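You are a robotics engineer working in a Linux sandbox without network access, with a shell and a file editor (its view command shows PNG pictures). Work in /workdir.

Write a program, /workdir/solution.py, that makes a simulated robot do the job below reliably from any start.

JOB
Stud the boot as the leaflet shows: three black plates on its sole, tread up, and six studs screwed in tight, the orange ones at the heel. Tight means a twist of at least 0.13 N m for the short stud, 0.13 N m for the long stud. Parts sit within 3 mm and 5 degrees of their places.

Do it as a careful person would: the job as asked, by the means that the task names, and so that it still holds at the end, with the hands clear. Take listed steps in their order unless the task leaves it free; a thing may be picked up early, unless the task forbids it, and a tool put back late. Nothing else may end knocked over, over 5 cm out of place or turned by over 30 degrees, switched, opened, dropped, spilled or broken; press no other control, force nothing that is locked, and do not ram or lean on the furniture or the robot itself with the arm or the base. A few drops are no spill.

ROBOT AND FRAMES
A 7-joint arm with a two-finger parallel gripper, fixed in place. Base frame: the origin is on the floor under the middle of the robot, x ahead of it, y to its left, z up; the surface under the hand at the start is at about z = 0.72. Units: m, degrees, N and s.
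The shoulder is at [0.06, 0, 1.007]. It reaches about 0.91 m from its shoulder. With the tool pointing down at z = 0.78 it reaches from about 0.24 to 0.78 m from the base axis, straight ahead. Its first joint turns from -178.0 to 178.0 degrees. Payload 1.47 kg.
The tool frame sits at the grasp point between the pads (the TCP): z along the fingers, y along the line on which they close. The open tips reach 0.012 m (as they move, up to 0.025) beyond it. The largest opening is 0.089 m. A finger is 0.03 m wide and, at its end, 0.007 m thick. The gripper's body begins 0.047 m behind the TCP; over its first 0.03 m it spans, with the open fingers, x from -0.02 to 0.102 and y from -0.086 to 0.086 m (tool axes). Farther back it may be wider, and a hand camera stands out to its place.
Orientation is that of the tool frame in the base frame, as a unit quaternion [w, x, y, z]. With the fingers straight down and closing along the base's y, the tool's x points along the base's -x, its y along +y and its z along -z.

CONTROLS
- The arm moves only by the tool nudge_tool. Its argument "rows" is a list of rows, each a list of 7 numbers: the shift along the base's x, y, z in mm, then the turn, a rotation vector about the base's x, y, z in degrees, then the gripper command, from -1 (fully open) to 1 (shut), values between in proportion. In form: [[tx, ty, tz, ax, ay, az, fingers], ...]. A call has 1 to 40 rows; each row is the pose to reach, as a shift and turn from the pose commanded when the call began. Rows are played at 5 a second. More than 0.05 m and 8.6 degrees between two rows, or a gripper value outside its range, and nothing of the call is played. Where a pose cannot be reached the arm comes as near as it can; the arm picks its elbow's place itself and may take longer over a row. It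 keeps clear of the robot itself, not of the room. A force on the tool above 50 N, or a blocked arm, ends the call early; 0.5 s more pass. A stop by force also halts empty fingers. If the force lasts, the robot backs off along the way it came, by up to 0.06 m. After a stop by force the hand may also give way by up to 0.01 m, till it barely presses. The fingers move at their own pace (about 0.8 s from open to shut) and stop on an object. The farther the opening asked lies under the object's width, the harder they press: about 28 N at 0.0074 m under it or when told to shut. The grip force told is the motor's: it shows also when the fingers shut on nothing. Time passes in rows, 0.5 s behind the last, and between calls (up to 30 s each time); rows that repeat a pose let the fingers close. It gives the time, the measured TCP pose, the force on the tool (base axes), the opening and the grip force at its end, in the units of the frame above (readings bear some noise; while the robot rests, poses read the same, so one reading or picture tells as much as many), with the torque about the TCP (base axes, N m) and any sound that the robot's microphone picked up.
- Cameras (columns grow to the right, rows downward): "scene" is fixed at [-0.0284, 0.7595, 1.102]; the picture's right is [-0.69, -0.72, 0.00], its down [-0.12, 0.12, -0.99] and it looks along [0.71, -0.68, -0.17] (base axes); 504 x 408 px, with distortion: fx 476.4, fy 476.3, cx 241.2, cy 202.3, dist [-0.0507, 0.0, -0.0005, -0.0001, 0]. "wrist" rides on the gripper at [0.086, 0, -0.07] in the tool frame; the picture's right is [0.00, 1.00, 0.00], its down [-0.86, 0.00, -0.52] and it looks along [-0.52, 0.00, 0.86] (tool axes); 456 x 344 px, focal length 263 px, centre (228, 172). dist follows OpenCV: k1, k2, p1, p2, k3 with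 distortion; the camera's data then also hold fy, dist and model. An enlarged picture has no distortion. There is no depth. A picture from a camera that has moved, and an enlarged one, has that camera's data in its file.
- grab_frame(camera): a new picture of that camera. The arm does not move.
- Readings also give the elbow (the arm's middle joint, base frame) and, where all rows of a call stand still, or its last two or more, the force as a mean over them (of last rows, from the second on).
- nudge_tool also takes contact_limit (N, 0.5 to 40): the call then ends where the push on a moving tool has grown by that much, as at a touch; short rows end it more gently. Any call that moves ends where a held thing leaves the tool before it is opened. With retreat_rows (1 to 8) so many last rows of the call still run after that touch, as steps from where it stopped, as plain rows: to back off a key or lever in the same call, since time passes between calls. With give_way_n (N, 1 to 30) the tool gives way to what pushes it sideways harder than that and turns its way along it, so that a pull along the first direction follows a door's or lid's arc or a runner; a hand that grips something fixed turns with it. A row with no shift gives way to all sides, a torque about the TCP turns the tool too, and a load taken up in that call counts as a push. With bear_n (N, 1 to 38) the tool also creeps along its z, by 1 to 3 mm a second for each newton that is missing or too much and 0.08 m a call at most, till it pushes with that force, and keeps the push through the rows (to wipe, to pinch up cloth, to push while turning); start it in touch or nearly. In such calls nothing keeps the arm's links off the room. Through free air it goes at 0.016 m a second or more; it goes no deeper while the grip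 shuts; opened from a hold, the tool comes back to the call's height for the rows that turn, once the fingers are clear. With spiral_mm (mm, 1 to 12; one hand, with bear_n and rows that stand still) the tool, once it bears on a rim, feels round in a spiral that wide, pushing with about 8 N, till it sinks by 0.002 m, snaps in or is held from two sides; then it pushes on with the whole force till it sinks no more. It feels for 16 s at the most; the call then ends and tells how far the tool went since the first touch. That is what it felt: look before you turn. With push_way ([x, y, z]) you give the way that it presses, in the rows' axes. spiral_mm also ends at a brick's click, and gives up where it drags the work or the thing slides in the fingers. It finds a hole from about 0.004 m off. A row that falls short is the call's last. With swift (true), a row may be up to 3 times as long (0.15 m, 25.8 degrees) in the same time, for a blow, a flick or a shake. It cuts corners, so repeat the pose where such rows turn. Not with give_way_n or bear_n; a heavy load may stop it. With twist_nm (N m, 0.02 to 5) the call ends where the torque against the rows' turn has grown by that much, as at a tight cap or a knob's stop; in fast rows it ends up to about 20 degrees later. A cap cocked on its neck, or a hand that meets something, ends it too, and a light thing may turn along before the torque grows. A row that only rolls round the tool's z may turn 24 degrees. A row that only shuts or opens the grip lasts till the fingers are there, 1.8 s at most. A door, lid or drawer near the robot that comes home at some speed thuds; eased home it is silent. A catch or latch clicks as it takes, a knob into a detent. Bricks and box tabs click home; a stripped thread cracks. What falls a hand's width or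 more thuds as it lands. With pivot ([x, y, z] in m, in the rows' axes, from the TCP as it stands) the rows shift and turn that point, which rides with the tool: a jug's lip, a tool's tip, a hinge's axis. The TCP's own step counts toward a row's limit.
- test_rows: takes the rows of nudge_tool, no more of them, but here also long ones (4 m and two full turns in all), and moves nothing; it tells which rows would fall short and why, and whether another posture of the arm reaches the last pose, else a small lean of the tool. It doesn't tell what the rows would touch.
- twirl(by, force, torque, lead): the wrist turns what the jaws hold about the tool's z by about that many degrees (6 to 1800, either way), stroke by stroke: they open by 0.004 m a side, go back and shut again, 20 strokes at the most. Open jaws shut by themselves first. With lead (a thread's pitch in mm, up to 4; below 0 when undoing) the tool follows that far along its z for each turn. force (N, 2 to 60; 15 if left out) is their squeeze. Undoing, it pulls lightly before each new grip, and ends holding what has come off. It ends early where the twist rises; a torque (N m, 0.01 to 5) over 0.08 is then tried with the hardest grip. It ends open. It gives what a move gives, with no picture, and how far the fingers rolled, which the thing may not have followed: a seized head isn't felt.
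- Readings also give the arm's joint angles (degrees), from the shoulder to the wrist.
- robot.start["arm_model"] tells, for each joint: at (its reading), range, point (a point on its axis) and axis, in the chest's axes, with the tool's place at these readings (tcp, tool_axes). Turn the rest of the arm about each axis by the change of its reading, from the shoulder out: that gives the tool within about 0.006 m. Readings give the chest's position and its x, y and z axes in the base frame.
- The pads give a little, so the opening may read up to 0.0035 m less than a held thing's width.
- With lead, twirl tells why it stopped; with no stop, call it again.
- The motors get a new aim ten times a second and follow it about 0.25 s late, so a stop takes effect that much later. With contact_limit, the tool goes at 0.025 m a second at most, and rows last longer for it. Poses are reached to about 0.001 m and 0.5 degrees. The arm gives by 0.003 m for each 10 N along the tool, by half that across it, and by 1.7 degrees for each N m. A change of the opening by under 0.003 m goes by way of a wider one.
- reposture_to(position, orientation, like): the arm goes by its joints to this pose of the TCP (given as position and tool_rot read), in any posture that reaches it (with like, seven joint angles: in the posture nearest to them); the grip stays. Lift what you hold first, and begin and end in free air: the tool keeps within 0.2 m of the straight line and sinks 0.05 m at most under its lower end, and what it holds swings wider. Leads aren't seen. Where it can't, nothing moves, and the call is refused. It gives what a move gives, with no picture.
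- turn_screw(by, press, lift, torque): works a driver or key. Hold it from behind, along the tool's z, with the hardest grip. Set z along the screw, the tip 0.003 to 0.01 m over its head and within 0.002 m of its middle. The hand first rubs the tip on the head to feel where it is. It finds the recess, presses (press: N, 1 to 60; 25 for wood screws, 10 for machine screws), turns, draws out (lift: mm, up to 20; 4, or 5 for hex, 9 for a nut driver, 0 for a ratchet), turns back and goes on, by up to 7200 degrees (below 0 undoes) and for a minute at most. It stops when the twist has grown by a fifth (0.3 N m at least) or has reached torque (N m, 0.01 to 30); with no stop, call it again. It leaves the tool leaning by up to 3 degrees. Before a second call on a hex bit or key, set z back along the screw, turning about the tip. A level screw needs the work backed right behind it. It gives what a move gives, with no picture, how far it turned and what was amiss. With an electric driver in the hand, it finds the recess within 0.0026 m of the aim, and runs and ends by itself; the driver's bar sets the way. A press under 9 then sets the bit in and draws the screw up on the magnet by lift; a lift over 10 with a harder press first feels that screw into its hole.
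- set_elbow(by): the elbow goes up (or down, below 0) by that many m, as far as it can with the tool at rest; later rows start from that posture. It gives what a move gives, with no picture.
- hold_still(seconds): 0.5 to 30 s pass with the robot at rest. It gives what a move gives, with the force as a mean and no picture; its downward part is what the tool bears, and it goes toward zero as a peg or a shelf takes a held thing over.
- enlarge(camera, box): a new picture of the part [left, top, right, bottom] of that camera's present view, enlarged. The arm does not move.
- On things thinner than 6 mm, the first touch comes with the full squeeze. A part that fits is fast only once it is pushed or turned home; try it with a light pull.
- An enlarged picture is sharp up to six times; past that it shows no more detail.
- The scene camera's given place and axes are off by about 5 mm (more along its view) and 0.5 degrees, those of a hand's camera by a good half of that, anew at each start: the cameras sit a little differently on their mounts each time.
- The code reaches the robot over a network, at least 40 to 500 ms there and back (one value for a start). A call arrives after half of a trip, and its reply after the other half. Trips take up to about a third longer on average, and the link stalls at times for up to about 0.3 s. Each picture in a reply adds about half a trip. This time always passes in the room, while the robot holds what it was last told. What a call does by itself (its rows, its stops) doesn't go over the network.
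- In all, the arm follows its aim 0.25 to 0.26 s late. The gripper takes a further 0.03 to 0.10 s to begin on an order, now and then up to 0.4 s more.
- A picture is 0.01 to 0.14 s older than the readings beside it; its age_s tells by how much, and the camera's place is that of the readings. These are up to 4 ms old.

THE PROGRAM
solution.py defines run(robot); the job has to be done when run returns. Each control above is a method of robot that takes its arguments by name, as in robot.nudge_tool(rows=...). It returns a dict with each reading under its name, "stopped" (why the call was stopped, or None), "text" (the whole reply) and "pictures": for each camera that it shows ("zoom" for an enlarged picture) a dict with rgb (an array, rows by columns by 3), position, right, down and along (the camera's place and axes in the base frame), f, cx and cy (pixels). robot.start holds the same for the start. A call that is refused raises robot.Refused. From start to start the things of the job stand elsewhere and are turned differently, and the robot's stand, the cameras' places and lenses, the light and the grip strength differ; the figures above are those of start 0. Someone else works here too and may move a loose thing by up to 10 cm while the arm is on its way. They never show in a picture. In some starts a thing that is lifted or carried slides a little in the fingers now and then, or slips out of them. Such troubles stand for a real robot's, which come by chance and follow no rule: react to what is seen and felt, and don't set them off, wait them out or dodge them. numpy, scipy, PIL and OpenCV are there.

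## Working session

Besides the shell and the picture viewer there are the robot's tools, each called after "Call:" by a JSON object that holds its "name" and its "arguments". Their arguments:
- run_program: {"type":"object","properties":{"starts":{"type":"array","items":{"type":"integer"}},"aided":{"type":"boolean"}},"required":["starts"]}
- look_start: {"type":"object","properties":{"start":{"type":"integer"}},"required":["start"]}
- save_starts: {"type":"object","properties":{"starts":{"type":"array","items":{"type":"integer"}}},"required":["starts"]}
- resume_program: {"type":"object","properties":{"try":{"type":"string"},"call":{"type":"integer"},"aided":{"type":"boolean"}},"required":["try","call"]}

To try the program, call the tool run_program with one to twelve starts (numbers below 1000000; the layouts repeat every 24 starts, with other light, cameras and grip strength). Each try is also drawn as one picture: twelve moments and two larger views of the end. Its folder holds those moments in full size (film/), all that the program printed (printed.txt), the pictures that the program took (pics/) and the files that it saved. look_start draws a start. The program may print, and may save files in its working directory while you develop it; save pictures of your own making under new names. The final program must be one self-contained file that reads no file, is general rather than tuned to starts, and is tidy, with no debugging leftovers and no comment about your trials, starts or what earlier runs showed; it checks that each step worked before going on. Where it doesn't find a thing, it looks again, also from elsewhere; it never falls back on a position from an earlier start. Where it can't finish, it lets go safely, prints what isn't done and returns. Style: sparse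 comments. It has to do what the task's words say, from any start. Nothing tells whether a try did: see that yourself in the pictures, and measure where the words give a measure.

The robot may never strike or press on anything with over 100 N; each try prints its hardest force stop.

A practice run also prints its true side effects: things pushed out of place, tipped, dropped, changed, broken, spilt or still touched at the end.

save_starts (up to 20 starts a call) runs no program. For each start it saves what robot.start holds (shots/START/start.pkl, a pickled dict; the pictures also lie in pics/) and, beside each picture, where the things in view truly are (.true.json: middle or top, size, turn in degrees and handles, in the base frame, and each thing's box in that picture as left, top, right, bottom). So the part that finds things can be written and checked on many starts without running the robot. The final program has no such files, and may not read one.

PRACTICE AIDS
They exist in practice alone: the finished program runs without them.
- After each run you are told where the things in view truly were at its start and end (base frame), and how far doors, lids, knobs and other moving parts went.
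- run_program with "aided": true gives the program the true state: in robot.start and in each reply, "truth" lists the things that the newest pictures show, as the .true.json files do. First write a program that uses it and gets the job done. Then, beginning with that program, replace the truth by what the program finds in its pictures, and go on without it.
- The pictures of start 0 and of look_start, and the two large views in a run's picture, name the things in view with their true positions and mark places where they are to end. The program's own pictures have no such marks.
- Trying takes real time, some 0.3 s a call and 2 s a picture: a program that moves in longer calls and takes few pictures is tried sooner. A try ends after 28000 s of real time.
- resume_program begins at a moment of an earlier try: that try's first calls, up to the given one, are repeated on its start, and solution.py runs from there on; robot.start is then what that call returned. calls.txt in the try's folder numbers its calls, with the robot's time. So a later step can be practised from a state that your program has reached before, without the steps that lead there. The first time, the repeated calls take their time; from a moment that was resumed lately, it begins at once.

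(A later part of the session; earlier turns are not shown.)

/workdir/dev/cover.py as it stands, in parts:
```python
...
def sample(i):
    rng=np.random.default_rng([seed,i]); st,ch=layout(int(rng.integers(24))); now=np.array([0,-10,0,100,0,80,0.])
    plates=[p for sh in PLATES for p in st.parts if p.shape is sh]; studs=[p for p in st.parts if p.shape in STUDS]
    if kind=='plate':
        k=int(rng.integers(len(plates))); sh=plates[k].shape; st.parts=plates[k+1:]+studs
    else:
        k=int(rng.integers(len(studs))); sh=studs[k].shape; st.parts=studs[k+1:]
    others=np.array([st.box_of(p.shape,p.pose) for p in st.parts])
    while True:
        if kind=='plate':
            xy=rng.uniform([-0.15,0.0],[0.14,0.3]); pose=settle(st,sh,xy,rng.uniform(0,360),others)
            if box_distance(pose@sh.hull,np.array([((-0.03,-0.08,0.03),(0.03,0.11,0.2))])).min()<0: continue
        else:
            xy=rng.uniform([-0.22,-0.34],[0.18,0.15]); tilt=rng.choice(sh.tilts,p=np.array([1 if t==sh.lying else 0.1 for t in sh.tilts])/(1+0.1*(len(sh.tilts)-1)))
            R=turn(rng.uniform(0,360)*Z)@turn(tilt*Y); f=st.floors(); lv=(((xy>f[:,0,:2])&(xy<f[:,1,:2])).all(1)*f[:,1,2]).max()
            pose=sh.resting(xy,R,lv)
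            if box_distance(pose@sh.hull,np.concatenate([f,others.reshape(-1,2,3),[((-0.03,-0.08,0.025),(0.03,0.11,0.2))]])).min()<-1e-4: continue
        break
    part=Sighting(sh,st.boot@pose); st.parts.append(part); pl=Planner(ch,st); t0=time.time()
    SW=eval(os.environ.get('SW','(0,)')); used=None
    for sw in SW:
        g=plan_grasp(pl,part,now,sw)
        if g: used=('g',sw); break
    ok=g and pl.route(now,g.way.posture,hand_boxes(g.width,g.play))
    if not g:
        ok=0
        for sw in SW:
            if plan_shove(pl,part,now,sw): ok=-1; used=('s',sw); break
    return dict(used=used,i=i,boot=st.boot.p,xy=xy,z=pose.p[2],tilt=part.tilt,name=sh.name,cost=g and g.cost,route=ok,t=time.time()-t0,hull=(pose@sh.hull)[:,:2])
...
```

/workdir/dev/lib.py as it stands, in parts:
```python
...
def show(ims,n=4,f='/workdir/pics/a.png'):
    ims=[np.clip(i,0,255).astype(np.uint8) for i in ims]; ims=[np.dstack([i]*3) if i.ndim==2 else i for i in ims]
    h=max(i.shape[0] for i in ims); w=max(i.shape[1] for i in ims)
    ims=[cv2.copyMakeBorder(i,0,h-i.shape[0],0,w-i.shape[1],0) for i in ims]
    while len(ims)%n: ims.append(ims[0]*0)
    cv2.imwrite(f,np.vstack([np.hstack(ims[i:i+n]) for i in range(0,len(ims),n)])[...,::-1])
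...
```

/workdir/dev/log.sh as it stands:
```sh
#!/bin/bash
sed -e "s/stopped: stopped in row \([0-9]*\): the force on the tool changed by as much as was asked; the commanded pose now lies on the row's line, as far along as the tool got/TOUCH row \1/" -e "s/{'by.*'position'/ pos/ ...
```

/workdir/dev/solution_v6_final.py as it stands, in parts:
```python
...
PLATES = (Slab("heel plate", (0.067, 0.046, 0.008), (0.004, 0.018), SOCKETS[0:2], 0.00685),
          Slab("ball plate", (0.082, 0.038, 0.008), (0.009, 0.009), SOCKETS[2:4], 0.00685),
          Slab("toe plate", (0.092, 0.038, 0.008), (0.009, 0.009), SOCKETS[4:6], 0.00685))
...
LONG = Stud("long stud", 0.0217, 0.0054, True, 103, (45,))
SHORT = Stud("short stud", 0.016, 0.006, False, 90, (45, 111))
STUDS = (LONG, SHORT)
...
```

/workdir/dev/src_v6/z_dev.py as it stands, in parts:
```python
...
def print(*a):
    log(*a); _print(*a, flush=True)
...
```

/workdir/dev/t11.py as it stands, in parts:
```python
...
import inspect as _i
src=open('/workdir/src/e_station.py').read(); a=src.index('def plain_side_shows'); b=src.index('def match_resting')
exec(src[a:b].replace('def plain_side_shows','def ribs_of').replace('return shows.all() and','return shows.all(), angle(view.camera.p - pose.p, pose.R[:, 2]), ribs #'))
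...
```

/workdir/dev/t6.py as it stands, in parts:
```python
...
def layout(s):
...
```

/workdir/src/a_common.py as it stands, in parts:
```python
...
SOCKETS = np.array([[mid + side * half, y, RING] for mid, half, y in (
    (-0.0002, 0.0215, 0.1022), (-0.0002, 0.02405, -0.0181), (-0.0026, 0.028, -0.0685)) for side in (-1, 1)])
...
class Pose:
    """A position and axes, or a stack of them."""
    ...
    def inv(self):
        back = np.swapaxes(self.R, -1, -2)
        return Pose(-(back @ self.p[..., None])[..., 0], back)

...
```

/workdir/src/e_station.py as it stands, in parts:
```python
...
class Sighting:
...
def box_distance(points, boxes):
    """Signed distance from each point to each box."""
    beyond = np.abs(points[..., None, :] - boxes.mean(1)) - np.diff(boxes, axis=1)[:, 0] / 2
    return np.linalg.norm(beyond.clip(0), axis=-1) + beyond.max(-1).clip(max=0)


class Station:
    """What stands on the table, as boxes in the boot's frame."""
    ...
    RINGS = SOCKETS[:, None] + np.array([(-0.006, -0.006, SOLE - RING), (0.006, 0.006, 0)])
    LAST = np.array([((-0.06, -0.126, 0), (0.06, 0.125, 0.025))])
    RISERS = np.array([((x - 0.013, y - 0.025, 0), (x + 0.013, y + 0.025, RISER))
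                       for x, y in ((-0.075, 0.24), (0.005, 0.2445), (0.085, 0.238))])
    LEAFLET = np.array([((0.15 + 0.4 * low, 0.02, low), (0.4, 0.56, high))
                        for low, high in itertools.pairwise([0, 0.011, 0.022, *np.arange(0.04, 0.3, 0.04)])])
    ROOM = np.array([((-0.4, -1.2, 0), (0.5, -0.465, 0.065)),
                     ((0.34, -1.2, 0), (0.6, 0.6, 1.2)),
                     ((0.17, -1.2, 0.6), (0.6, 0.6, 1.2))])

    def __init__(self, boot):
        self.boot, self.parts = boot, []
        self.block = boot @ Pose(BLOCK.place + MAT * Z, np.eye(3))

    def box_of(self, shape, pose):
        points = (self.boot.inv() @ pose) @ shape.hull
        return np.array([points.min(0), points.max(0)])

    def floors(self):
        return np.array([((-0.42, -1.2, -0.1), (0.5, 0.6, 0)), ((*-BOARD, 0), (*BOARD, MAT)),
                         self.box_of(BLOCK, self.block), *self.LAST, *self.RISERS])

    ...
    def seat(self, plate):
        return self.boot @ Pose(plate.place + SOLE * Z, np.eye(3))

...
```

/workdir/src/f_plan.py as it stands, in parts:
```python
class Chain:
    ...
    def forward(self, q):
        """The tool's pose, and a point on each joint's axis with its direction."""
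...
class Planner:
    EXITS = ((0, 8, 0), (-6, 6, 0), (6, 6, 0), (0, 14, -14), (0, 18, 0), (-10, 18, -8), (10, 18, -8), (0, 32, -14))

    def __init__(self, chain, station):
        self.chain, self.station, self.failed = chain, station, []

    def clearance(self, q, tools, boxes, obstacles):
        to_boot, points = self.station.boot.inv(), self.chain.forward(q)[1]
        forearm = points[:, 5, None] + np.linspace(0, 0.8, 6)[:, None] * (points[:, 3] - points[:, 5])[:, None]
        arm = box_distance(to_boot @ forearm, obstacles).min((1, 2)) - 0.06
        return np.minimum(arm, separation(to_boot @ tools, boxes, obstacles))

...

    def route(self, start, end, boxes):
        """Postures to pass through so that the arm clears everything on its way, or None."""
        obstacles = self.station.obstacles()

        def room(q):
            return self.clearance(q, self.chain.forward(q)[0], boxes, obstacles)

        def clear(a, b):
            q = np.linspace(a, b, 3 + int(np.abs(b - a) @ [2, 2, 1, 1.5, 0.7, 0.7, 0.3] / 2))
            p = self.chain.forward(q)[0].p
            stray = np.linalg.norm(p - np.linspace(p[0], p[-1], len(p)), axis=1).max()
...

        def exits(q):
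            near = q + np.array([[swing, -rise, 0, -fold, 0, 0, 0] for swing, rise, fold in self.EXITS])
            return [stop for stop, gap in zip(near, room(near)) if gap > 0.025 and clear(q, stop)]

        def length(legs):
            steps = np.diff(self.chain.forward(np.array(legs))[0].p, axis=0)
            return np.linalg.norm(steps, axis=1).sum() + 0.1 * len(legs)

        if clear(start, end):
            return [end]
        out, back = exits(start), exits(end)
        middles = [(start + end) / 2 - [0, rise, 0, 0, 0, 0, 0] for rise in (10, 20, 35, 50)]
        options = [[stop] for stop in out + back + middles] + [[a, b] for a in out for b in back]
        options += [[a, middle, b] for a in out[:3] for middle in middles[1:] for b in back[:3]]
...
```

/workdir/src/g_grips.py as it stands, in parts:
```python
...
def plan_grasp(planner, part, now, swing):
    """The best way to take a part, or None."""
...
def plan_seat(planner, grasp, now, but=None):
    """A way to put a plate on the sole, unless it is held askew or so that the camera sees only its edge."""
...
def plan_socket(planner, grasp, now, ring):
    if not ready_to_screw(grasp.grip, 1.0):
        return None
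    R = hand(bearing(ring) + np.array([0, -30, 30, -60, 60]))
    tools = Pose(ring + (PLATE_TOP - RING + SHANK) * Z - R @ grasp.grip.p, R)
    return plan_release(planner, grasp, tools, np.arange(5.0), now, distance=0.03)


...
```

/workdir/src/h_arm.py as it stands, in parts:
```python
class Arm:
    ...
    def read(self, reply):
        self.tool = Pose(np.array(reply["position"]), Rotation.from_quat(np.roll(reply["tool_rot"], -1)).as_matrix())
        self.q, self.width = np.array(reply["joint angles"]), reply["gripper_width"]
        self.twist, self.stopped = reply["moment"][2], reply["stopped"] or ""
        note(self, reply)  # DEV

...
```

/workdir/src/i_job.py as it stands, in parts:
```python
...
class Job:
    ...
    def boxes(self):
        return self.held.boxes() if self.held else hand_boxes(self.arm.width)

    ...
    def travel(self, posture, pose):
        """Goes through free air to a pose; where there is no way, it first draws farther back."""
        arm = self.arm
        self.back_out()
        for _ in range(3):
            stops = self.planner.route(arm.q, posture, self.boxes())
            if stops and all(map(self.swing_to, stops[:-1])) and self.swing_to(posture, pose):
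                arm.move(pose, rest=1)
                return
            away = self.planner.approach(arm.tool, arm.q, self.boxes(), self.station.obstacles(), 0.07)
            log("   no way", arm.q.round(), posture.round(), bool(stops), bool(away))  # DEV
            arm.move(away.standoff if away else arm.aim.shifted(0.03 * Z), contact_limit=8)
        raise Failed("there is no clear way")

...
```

```bash
cd /workdir; for r in 022 035; do echo $r; grep -h "DROP ball" runs/${r}_*/log.txt | cut -c14-130; done; grep -h "DROP [th]" runs/035_*/log.txt | cut -c14-130 | sort -k2,2 -k4,4; python3 - <<'E'
for s in (96,100,106):
    L=[l.split() for l in open(f'runs/029_start{s}/calls.txt')]
    m={'reposture_to':'R','nudge_tool':'n','enlarge':'E','grab_frame':'G','twirl':'T'}
    o=''.join(m[l[3]] for l in L)
    print(s,[ (i,o[max(0,i-34):i+4]) for i,c in enumerate(o) if c=='G' and i>45])
E
```

```text
022
DROP ball plate 0.09 from [ 96. 236. 140.] to [([101, 241, 25], 27, 3.0)]
DROP ball plate 0.5 from [ 30. 165. 269.] to [([10, 165, 16], 180, 135.0)]
DROP ball plate 0.05 from [ 93. 259. 114.] to [([99, 262, 25], 31, 0.0)]
DROP ball plate 0.37 from [ 95. 193. 272.] to [([133, 168, 16], 0, -14.0)]
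 DROP ball plate 0.57 from [ 98. 180. 288.] to [([100, 178, 16], 0, -29.0)]
 DROP ball plate 0.32 from [108. 171. 191.] to [([110, 169, 16], 0, -10.0)]
 DROP ball plate 0.38 from [ 83. 296. 226.] to [([84, 298, 22], 7, 1.0)]
DROP ball plate 0.97 from [  4. -10. 247.] to [([9, -8, 188], 19, 86.0)]
DROP ball plate 0.09 from [  7.  -8. 246.] to [([7, -9, 188], 20, 86.0)]
DROP ball plate 0.18 from [ 99. 267. 188.] to [([92, 273, 24], 11, 2.0)]
DROP ball plate 0.88 from [ 24.  26. 272.] to [([31, 31, 184], 5, -76.0)]
DROP ball plate 0.17 from [ 99. 266. 181.] to [([93, 271, 24], 12, 3.0)]
DROP ball plate 0.1 from [ 75. 273. 137.] to [([72, 272, 23], 12, 3.0)]
DROP ball plate 0.11 from [ 99. 214. 131.] to [([103, 219, 24], 25, -2.0)]
DROP ball plate 0.03 from [104. 220. 109.] to [([91, 220, 26], 0, -1.0)]
DROP ball plate 0.82 from [ 49.  29. 246.] to [([124, 41, 16], 180, -86.0)]
DROP ball plate 0.1 from [-64. 251. 146.] to []
DROP ball plate 0.32 from [104. 271. 269.] to [([137, 278, 16], 180, -178.0)]
DROP ball plate 0.13 from [ 96. 265. 156.] to [([91, 267, 25], 13, 6.0)]
DROP ball plate 0.42 from [ 56. 315. 342.] to [([49, 320, 16], 0, 9.0)]
DROP ball plate 0.15 from [100. 206. 139.] to [([104, 208, 24], 24, -4.0)]
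DROP ball plate 0.74 from [ 83.  44. 243.] to [([78, 38, 26], 17, -30.0)]
035
DROP ball plate 0.52 from [ 80. 124. 263.] to [([85, 127, 16], 0, 37.0)]
DROP ball plate 0.68 from [100.  72. 261.] to [([106, 75, 16], 0, -35.0)]
DROP ball plate 0.61 from [ 91. 170. 300.] to [([83, 163, 16], 0, -31.0)]
DROP ball plate 0.73 from [ 71. 115. 273.] to [([74, 118, 26], 17, -48.0)]
DROP ball plate 0.01 from [ 84. 237.  95.] to [([84, 237, 26], 0, 0.0)]
DROP ball plate 0.31 from [109. 170. 187.] to [([111, 170, 16], 0, -9.0)]
DROP ball plate 1.0 from [ -0. -18. 243.] to [([0, -18, 182], 0, 90.0)]
DROP ball plate 0.05 from [ -0. -18. 242.] to [([0, -18, 182], 0, 90.0)]
DROP ball plate 0.62 from [124.  95. 251.] to [([124, 95, 16], 0, -17.0)]
DROP ball plate 0.16 from [ 94. 249. 172.] to [([102, 249, 24], 25, -2.0)]
DROP ball plate 0.22 from [111. 211. 199.] to [([122, 211, 16], 180, 172.0)]
DROP ball plate 0.79 from [ 58.  37. 246.] to [([140, 18, 16], 0, -67.0)]
DROP ball plate 0.36 from [145. -39. 211.] to [([143, -38, 16], 0, -87.0)]
DROP ball plate 0.09 from [ 94. 260. 134.] to [([91, 263, 26], 14, 3.0)]
DROP ball plate 0.81 from [ 47.  41. 257.] to [([120, 23, 16], 0, 110.0)]
DROP ball plate 0.51 from [154. 126. 262.] to [([151, 124, 14], 27, 2.0)]
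DROP ball plate 0.92 from [  2.  20. 250.] to []
DROP ball plate 0.64 from [ 92.  84. 247.] to [([93, 83, 16], 0, 17.0)]
DROP heel plate 0.0 from [  5. 242.  97.] to [([4, 246, 26], 0, 3.0)]
DROP heel plate 0.01 from [  9. 260.  99.] to [([9, 257, 26], 0, 0.0)]
DROP heel plate 0.03 from [ 10. 249. 105.] to [([10, 246, 26], 0, 4.0)]
DROP heel plate 0.06 from [ 34. 256. 110.] to [([48, 255, 25], 152, 177.0)]
DROP heel plate 0.06 from [-196.  241.   90.] to [([-195, 238, 5], 0, -93.0)]
DROP heel plate 0.11 from [ 14. 254. 134.] to [([18, 251, 26], 26, 3.0)]
DROP heel plate 0.11 from [ 21. 240. 139.] to [([25, 244, 24], 17, -10.0)]
DROP heel plate 0.11 from [ 46. 261. 119.] to [([51, 263, 27], 28, 1.0)]
DROP heel plate 0.13 from [ 12. 234. 135.] to [([12, 238, 26], 0, -7.0)]
DROP heel plate 0.17 from [ 17. 257. 157.] to [([21, 255, 25], 21, 3.0)]
DROP heel plate 0.22 from [ 17. 226. 152.] to [([25, 225, 34], 90, 170.0)]
DROP heel plate 0.23 from [ 38. 261. 180.] to [([35, 264, 22], 14, 6.0)]
DROP heel plate 0.3 from [ 22. 254. 216.] to [([27, 261, 23], 19, 8.0)]
DROP heel plate 0.34 from [ 18. 215. 188.] to [([35, 208, 25], 157, 148.0)]
DROP heel plate 0.37 from [ 44. 270. 257.] to [([36, 273, 27], 19, 17.0)]
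DROP heel plate 0.39 from [ 22. 210. 209.] to [([26, 209, 23], 17, -23.0)]
DROP heel plate 0.41 from [-122.  224.  194.] to [([-121, 226, 25], 21, -81.0)]
DROP heel plate 0.49 from [ 25. 256. 296.] to [([20, 256, 25], 18, 19.0)]
DROP heel plate 0.53 from [ 32. 261. 293.] to [([30, 273, 23], 16, -2.0)]
DROP heel plate 0.64 from [ 24. 231. 311.] to [([32, 238, 22], 17, -9.0)]
DROP heel plate 0.67 from [ 34. 212. 272.] to [([38, 210, 26], 19, -26.0)]
DROP heel plate 0.88 from [-20. 147. 243.] to [([-27, 184, 16], 180, 157.0)]
DROP heel plate 0.9 from [-20. 132. 248.] to [([-18, 133, 182], 0, -88.0)]
DROP heel plate 0.95 from [  0. 115. 251.] to [([4, 117, 188], 14, -80.0)]
 DROP toe plate 0.02 from [  3. -28. 261.] to [([4, -28, 193], 0, -71.0)]
 DROP toe plate 0.05 from [-218.  219.   92.] to [([-219, 222, 5], 0, 133.0)]
DROP toe plate 0.09 from [-76. 238. 140.] to [([-76, 240, 26], 0, -2.0)]
DROP toe plate 0.2 from [-84. 161. 220.] to [([-60, 166, 16], 0, -83.0)]
 DROP toe plate 0.21 from [-82. 235. 209.] to [([-79, 236, 26], 0, -4.0)]
DROP toe plate 0.21 from [-80. 237. 215.] to [([-75, 240, 26], 0, -1.0)]
DROP toe plate 0.35 from [-121.  218.  195.] to [([-118, 222, 15], 0, -14.0)]
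DROP toe plate 0.4 from [-114.  202.  277.] to [([-126, 208, 16], 0, 1.0)]
DROP toe plate 0.44 from [-100.  218.  340.] to [([-147, 232, 13], 147, 178.0)]
DROP toe plate 0.48 from [-88. 199. 336.] to [([-105, 206, 16], 180, -168.0)]
DROP toe plate 0.58 from [-54. 140. 265.] to [([-39, 143, 26], 166, 149.0)]
DROP toe plate 0.61 from [-47. 125. 269.] to [([-82, 115, 40], 87, 180.0)]
DROP toe plate 0.73 from [-25.  69. 262.] to [([-21, 68, 190], 8, -48.0)]
DROP toe plate 0.75 from [-28.  69. 281.] to [([-29, 67, 189], 14, 60.0)]
DROP toe plate 0.81 from [ 11. -55. 248.] to [([-1, -51, 186], 14, 85.0)]
DROP toe plate 0.87 from [-10.   7. 241.] to [([-10, 7, 186], 8, 75.0)]
 DROP toe plate 0.9 from [  5. -56. 258.] to [([1, -56, 189], 11, -89.0)]
DROP toe plate 0.92 from [  3. -27. 249.] to [([4, -28, 193], 0, -76.0)]
DROP toe plate 0.97 from [ -8. -70. 244.] to [([-2, -69, 182], 2, 90.0)]
DROP toe plate 0.98 from [ -2. -55. 246.] to [([-2, -68, 187], 7, 88.0)]
96 [(125, 'nEnRRnEnnnnnnnnnERRnEnnnnnnnnnEnRnGEEE'), (221, 'nnnnnnnERRnEnnnnnEnRnEnnnnnnnERnRnGEEE')]
100 [(124, 'nnnEnRRnEnnnnnnnnnERRnEnnnnnnnEnRnGEEE'), (246, 'EnnnnnnnERRnEnnnnnEnRnEnnnnnnERnRnGEEE')]
106 [(105, 'nnnnnnERRnEnnnnnnEnRRnEnnnnnnERnRnGEnR'), (137, 'RnGEnRRnEnnnnnnERRnEnnnnnnnnnnEnRnGEEE')]
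```

```bash
cd /workdir; bash dev/log.sh runs/035_start42 | grep -v "settle\|sound" | awk '/DROP ball/{f=1} f' | head -95
```

```text
[ 247 #33] DROP ball plate 0.51 from [154. 126. 262.] to [([151, 124, 14], 27, 2.0)]
[ 247 #33] Trouble: the ball plate slipped out
[ 255 #35] inspect [142.1 128.5 25. ] None
[ 255 #36] inspect [-73.9 248.5 25. ] ('toe plate', 0, [-74.6, 240.1, 25. ]), 88)
[ 255 #37] inspect [216.1 94.5 25. ] ('toe plate', 38, [230. , 107.8, 26.1]), 92)
[ 255 #38] inspect [116.1 238.5 25. ] None
[ 255 #39] inspect [142.1 128.5 25. ] None
[ 255 #40] inspect [-73.9 248.5 25. ] ('ball plate', 3, [-74.7, 235.6, 26. ]), 88)
[ 255 #41] inspect [216.1 94.5 25. ] None
[ 273 #42] inspect [ -25. -125. 190.] None
[ 273 #43] inspect [-25. -75. 190.] None
[ 273 #44] inspect [-25. -25. 190.] None
[ 273 #45] inspect [-25. 25. 190.] None
[ 273 #46] inspect [-25. 75. 190.] None
[ 273 #47] inspect [-25. 125. 190.] None
[ 273 #48] inspect [ 25. -125. 190.] None
[ 273 #49] inspect [ 25. -75. 190.] None
[ 273 #50] inspect [ 25. -25. 190.] None
[ 273 #51] inspect [ 25. 25. 190.] None
[ 273 #52] inspect [ 25. 75. 190.] None
[ 273 #53] inspect [ 25. 125. 190.] None
[ 294 #55] inspect [206.9 240.3 25. ] None
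[ 294 #56] inspect [148.9 116.3 25. ] ('ball plate', 27, [151.4, 123.8, 12.5]), 92)
[ 294 #56] Trouble: no ball plate can be gripped
[ 309 #58] inspect [143.1 129.1 25. ] ('ball plate', 161, [155.8, 124. , 10.3]), -88)
[ 309 #59] inspect [-72.9 247.1 25. ] ('toe plate', 0, [-74.3, 240.4, 25. ]), 88)
[ 309 #59] Trouble: no ball plate can be gripped
[ 322 #61] inspect [142.9 129.2 25. ] None
[ 322 #62] inspect [-73.1 249.2 25. ] ('toe plate', 0, [-74.4, 240.5, 25. ]), 88)
[ 322 #63] inspect [116.9 239.2 25. ] None
[ 322 #64] inspect [212.9 91.2 25. ] None
[ 322 #65] inspect [142.9 129.2 25. ] None
[ 322 #66] inspect [-73.1 249.2 25. ] ('ball plate', 4, [-74.6, 236.2, 27.4]), 88)
[ 322 #67] inspect [116.9 239.2 25. ] None
[ 339 #69] inspect [-75.6 244. 25. ] ('ball plate', 0, [-74.1, 245. , 25. ]), 88)
[ 349 #71] inspect [ -2.3 -180.9 25. ] None
[ 349 #72] inspect [ -82.3 -214.9 25. ] None
[ 349 #73] inspect [-86.3 201.1 25. ] None
[ 349 #74] inspect [ -2.3 -180.9 25. ] None
[ 349 #75] inspect [ -82.3 -214.9 25. ] None
[ 349 #76] inspect [-86.3 201.1 25. ] ('ball plate', 0, [-75.7, 234.3, 27. ]), 88)
[ 349 #76] grasp ball plate t0 [-75.7 234.3 27. ] cost 1.4 w38 play 4.5 slant 0 lean 0 z -1.5 [ 44. 45. 0. 77. -0. 58. -44.]
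[ 373 #77] inspect [-75.7 234.3 27. ] ('ball plate', 0, [-74.7, 244.9, 27. ]), 88)
[ 373 #77] grasp ball plate t0 [-74.7 244.9 27. ] cost 0.7 w38 play 4.5 slant 0 lean 0 z -1.5 [ 45. 47. 0. 73. -0. 60. -43.]
[ 384 #77] at grasp [ 0. -0.2 0.2] width 0.038
[ 387 #78] in hand [-0.4 0. 1. ] [-0.4 -0.1 -0.1] [94.98 0.62] 0.038
[ 387 #78] carry seat [ 0. -18.2 202.1] 0 [20. 22. -0. 90. 0. 69. 20.]
[ 400 #78] DROP ball plate 0.92 from [ 2. 20. 250.] to []
[ 400 #78] Trouble: the ball plate slipped out
[ 408 #80] inspect [141.9 127.6 25. ] None
[ 408 #81] inspect [117.9 239.6 25. ] None
[ 408 #82] inspect [215.9 91.6 25. ] ('toe plate', 38, [238.4, 103.8, 16.4]), 90)
[ 408 #83] inspect [-98.1 239.6 25. ] None
[ 408 #84] inspect [141.9 127.6 25. ] None
[ 408 #85] inspect [117.9 239.6 25. ] None
[ 408 #86] inspect [215.9 91.6 25. ] None
[ 429 #87] inspect [ -25. -125. 190.] None
[ 429 #88] inspect [-25. -75. 190.] None
[ 429 #89] inspect [-25. -25. 190.] None
[ 429 #90] inspect [-25. 25. 190.] ('ball plate', 9, [ 2. , 19.5, 185.7]), 13)
[ 429 #90] grasp ball plate t9 [ 2. 19.5 185.7] cost 1.7 w38 play 4.5 slant -5 lean 8 z 1.5 [20. 26. -0. 81. 8. 74. 5.]
[ 440 #91] inspect [ 2. 19.5 185.7] ('ball plate', 2, [ 2.2, 19.7, 182.1]), 13)
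[ 440 #91] grasp ball plate t2 [ 2.2 19.7 182.1] cost 2.6 w38 play 4.5 slant 0 lean 2 z 3.5 [24. 26. 0. 80. -1. 75. 11.]
[ 452 #91] at grasp [0.3 0.4 0.2] width 0.0385
[ 455 #92] in hand [ 0.5 -0.1 -0.7] [ 1.2 1.3 -0.4] [71.21 0.53] 0.0385
[ 455 #92] carry seat [ -0.7 -18.5 203.8] 2 [ 20. 20. -0. 92. 1. 67. -160.]
[ 462 #93] in hand [ 0.3 -0.1 0.2] [1.3 0.6 0. ] [82.68 0.57] 0.0385
[ 462 #93] carry seat [ -0.7 -19.1 204. ] 3 [ 20. 19. -0. 93. 2. 65. -161.]
[ 472 #93] stopped: stopped in row 8: TOUCHe [-0.5, -0.1, 0.0]
[ 472 #93] lowered [-0.1 0.6 7.8] of 7.9
[ 490 #93] felt [-0.6 0.3 7. ]
[ 490 #93] Trouble: the ball plate does not go over its sockets
[ 492 #93] carry seat [ -0.7 -19.1 204. ] 3 [ 20. 19. -0. 93. 2. 65. -161.]
[ 495 #94] in hand [ 0.1 -0.1 0.4] [0.9 0.2 0.2] [84.3 0.58] 0.0385
[ 495 #94] carry seat [ -0.7 -19.4 204.3] 4 [ 19. 19. -0. 94. 3. 64. -162.]
[ 502 #94] stopped: stopped in row 7: TOUCHe [-1.1, -0.7, 0.5]
[ 502 #94] lowered [0. 0.1 7.4] of 7.9
[ 509 #94] stopped: stopped in row 3: it sank and bears again, or is held from two sides; [0.5, -0.4, -0.8]
[ 509 #94] felt [-0.6 -0.8 7. ]
[ 509 #94] Trouble: the ball plate does not go over its sockets
[ 512 #94] carry seat [ -0.7 -19.4 204.3] 4 [ 19. 19. -0. 94. 3. 64. -162.]
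[ 514 #95] in hand [ 0. -0.1 0.2] [0.5 0.3 0.1] [85.21 0.58] 0.0385
[ 514 #95] carry seat [ -0.8 -19.6 204.5] 5 [ 19. 19. -0. 94. 3. 64. -162.]
[ 521 #95] stopped: stopped in row 7: TOUCHe [-1.5, 0.0, 0.6]
[ 521 #95] lowered [-0.9 -0.5 7.1] of 7.9
[ 538 #95] felt [-0.5 -1. 6.3]
[ 538 #95] Trouble: the ball plate does not go over its sockets
[ 541 #95] carry lay_down [-210.6 160.2 29.1] 2 [ 49. 21. 0. 122. -3. 35. -128.]
[ 546 #96] in hand [-0. -0.1 0. ] [ 0.2 -0.2 0. ] [102.05 0.64] 0.0385
[ 546 #96] carry lay_down [-210.5 160.2 29.3] 2 [ 49. 21. 0. 122. -3. 36. -128.]
[ 557 #97] inspect [-210.1 160. 5.4] ('ball plate', 0, [-209.9, 160.3, 4. ]), 0)
[ 557 #97] grasp ball plate t0 [-209.9 160.3 4. ] cost 1.3 w38 play 4.5 slant 0 lean 0 z 1.5 [ 49. 21. 0. 120. -0. 38. -131.]
[ 563 #98] inspect [-209.9 160.3 4. ] ('ball plate', 0, [-210. , 160.2, 4. ]), 0)
[ 563 #98] grasp ball plate t0 [-210. 160.2 4. ] cost 1.5 w38 play 4.5 slant 0 lean 0 z 1.5 [ 49. 21. 0. 120. -0. 39. -131.]
[ 572 #98] at grasp [0.3 0.2 0.3] width 0.0382
```

```bash
cd /workdir; cp -r src dev/src_v7a; python3 - <<'E'
def sub(p,old,new):
    s=open(p).read(); assert s.count(old)==1,(p,old); open(p,'w').write(s.replace(old,new))
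p='src/e_station.py'
sub(p,'''                     ((0.17, -1.2, 0.6), (0.6, 0.6, 1.2))])
''','''                     ((0.17, -1.2, 0.6), (0.6, 0.6, 1.2))])
    OUT_OF_REACH = np.array([((0.035, -0.14, 0), (0.5, 0.19, 1.2)), ((0.1, 0, 0), (0.5, 0.6, 1.2))])
''')
p='src/f_plan.py'
sub(p,'''    EXITS = ((0, 8, 0), (-6, 6, 0), (6, 6, 0), (0, 14, -14), (0, 18, 0), (-10, 18, -8), (10, 18, -8), (0, 32, -14))
''','''    EXITS = ((0, 8, 0), (-6, 6, 0), (6, 6, 0), (0, 14, -14), (0, 18, 0), (-10, 18, -8), (10, 18, -8), (0, 32, -14))
    INWARD = ((0, 40, -36), (-6, 40, -36), (6, 40, -36))
''')
sub(p,'''    def route(self, start, end, boxes):
        """Postures to pass through so that the arm clears everything on its way, or None."""
''','''    def route(self, start, end, boxes, laden):
        """Postures to pass through so that the arm clears everything on its way, or None.

        A part is carried, where possible, over ground from which it could be picked up again.
        """
''')
sub(p,'''        def exits(q):
            near = q + np.array([[swing, -rise, 0, -fold, 0, 0, 0] for swing, rise, fold in self.EXITS])
''','''        def exits(q, moves):
            near = q + np.array([[swing, -rise, 0, -fold, 0, 0, 0] for swing, rise, fold in moves])
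''')
sub(p,'''        def length(legs):
            steps = np.diff(self.chain.forward(np.array(legs))[0].p, axis=0)
            return np.linalg.norm(steps, axis=1).sum() + 0.1 * len(legs)

        if clear(start, end):
            return [end]
        out, back = exits(start), exits(end)
''','''        def length(legs):
            p = self.chain.forward(np.linspace(legs[:-1], legs[1:], 9, axis=1).reshape(-1, 7))[0].p
            risky = box_distance(self.station.boot.inv() @ p[1:], self.station.OUT_OF_REACH).min(1) < 0
            return np.linalg.norm(np.diff(p, axis=0), axis=1) @ (1 + 4 * laden * risky) + 0.1 * len(legs)

        if clear(start, end):
            return [end]
        out, back = exits(start, self.EXITS + self.INWARD * laden), exits(end, self.EXITS)
''')
sub('src/i_job.py',"self.planner.route(arm.q, posture, self.boxes())","self.planner.route(arm.q, posture, self.boxes(), bool(self.held))")
E
sed -i 's/hand_boxes(g.width,g.play))/hand_boxes(g.width,g.play),False)/' dev/cover.py
cat > dev/t19.py <<'E'
__name__='x'; exec(open('/workdir/dev/t6.py').read())
__name__='__main__'; from multiprocessing import Pool
def one(s):
    st,ch=layout(s); pl=Planner(ch,st); now=np.array([0,-10,0,100,0,80,0.]); out=[]
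    parts=[p for sh in PLATES+STUDS for p in st.parts if p.shape is sh]; idx={LONG:0,SHORT:2}
    for part in parts:
        g=plan_grasp(pl,part,now,0); st.parts.remove(part)
        if not g: print(s,part.shape.name,'no grasp'); continue
        if part.shape in PLATES: w=plan_seat(pl,g,g.way.posture); end=Sighting(part.shape,st.seat(part.shape))
        else:
            k=idx[part.shape]; idx[part.shape]+=1; w=plan_socket(pl,g,g.way.posture,st.boot@SOCKETS[min(k,5)]); end=Sighting(part.shape,Pose(st.boot@SOCKETS[min(k,5)],np.eye(3)))
        if w:
            rs=[]
            for laden in (False,True):
                t0=time.time(); r=pl.route(g.way.posture,w.posture,g.boxes(),laden); t=time.time()-t0
                if not r: print(s,part.shape.name,'no route',laden); break
                legs=[g.way.posture]+r; rs.append(st.boot.inv()@ch.forward(np.linspace(legs[:-1],legs[1:],12,axis=1).reshape(-1,7))[0].p)
            else: out.append((part.shape.name,rs,len(r),t,np.array(r)))
        elif part.shape in PLATES: print(s,part.shape.name,'no seat')
        st.parts.append(end)
    return out
with Pool(2) as p: res=sum(p.map(one,range(24),1),[])
ims=[]; st=Station(Pose(np.array([0.605,0,0.72]),np.eye(3))); S=1100; px=lambda q:(np.asarray(q)[...,:2]*[S,-S]+[330,420]).astype(np.int32)
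for k in (0,1):
    im=np.full((950,660,3),255,np.uint8)
    for b in np.concatenate([st.floors()[1:],st.BOOT,st.OUT_OF_REACH]): cv2.rectangle(im,tuple(px(b[0]).tolist()),tuple(px(b[1]).tolist()),(0,0,0),1)
    for n,rs,*_ in res: cv2.polylines(im,[px(rs[k])],False,{'h':(0,150,0),'b':(255,0,0),'t':(0,0,255),'l':(255,160,0),'s':(130,130,130)}[n[0]],1)
    ims.append(im)
show(ims,2); print('legs',np.bincount([r[2] for r in res]),'max t',max(r[3] for r in res),'max z',max(r[1][1][:,2].max() for r in res),max(r[1][0][:,2].max() for r in res)); Q=np.concatenate([r[4] for r in res]); print(Q.min(0),Q.max(0))
E
export OMP_NUM_THREADS=1 OPENBLAS_NUM_THREADS=1; time python3 dev/t19.py
```

```text
legs [  0   0 130   8] max t 0.14783596992492676 max z 0.3641327968847521 0.36144270015258617
[-33.523  -25.8002  -0.6218  44.0428 -22.2567  35.1474 -76.2974] [ 43.7825  60.3765   1.0655 152.0586  10.1078  86.3609 123.4808]
real	0m55.228s
user	1m42.421s
sys	0m2.731s
```

View /workdir/pics/a.png

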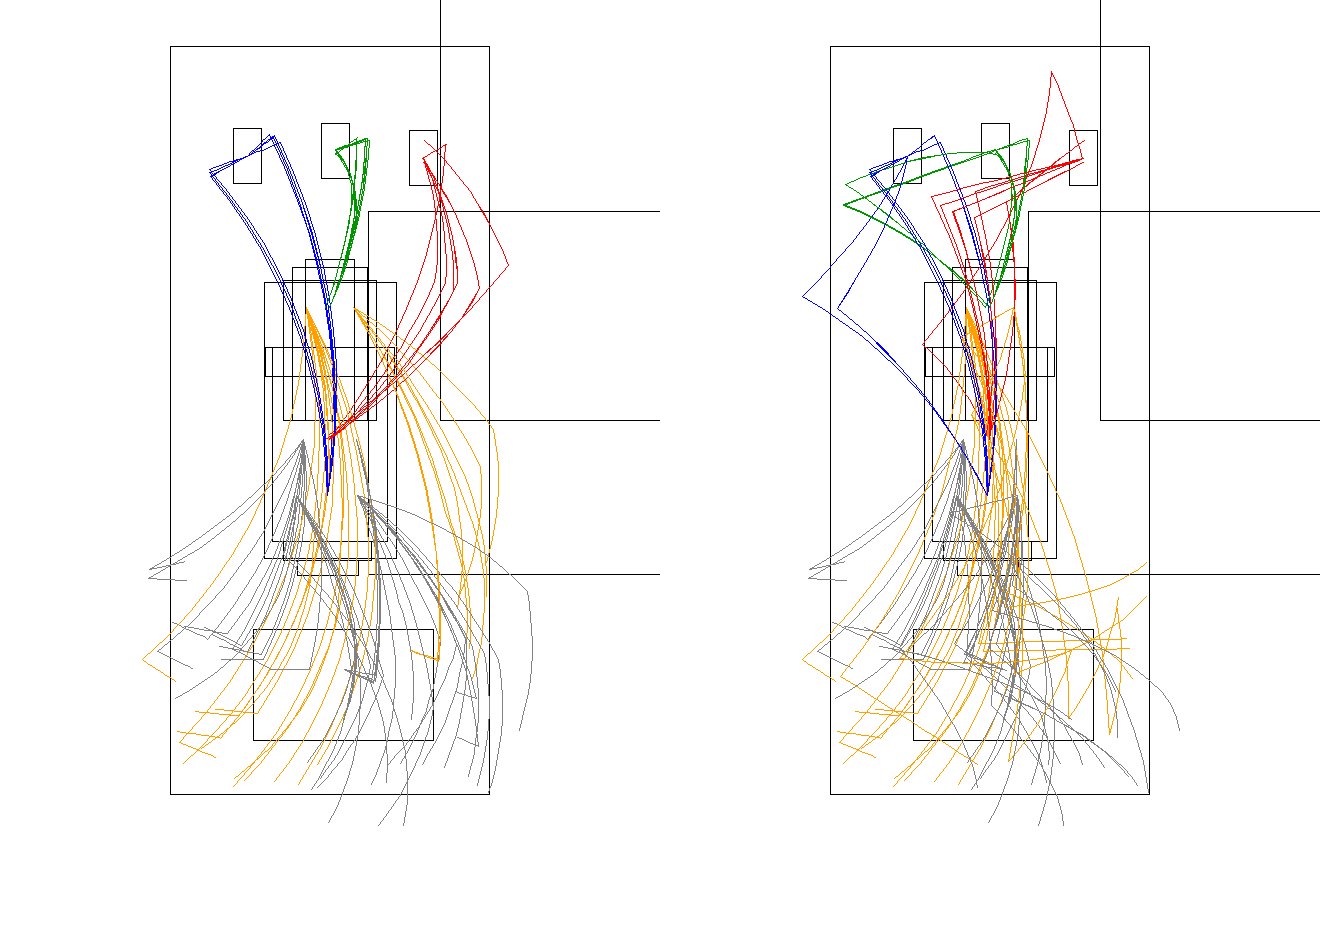

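```bash
cd /workdir; ls; ls src dev; wc -l src/*
```

```text
dev
pics
runs
shots
solution.py
src
start0
dev:
base.py
build.py
cal.pkl
cover.py
diag.py
e1.py
e2.py
e3.py
e4.py
e5.py
e6.py
fix0.npy
grid.py
kin.py
lib.py
log.sh
solution_v4_final.py
solution_v5_final.py
solution_v6_final.py
src_v1
src_v2
src_v3
src_v4
src_v5
src_v5a
src_v6
src_v7a
t1.py
t10.py
t11.py
t12.py
t13.py
t14.py
t15.py
t16.py
t17.py
t18.py
t19.py
t2.py
t3.py
t4.py
t5.py
t6.py
t7.py
t8.py
t9.py
tight.py
v1.py
x1.py
x2.py
x3.py
x4.py
x5.py
x6.py
x7.py
x8.py
x9.py

src:
a_common.py
b_view.py
c_shapes.py
d_fit.py
e_station.py
f_plan.py
g_grips.py
h_arm.py
i_job.py
z_dev.py
  134 src/a_common.py
  155 src/b_view.py
  132 src/c_shapes.py
   99 src/d_fit.py
  209 src/e_station.py
  168 src/f_plan.py
  265 src/g_grips.py
   94 src/h_arm.py
  542 src/i_job.py
   27 src/z_dev.py
 1825 total
```

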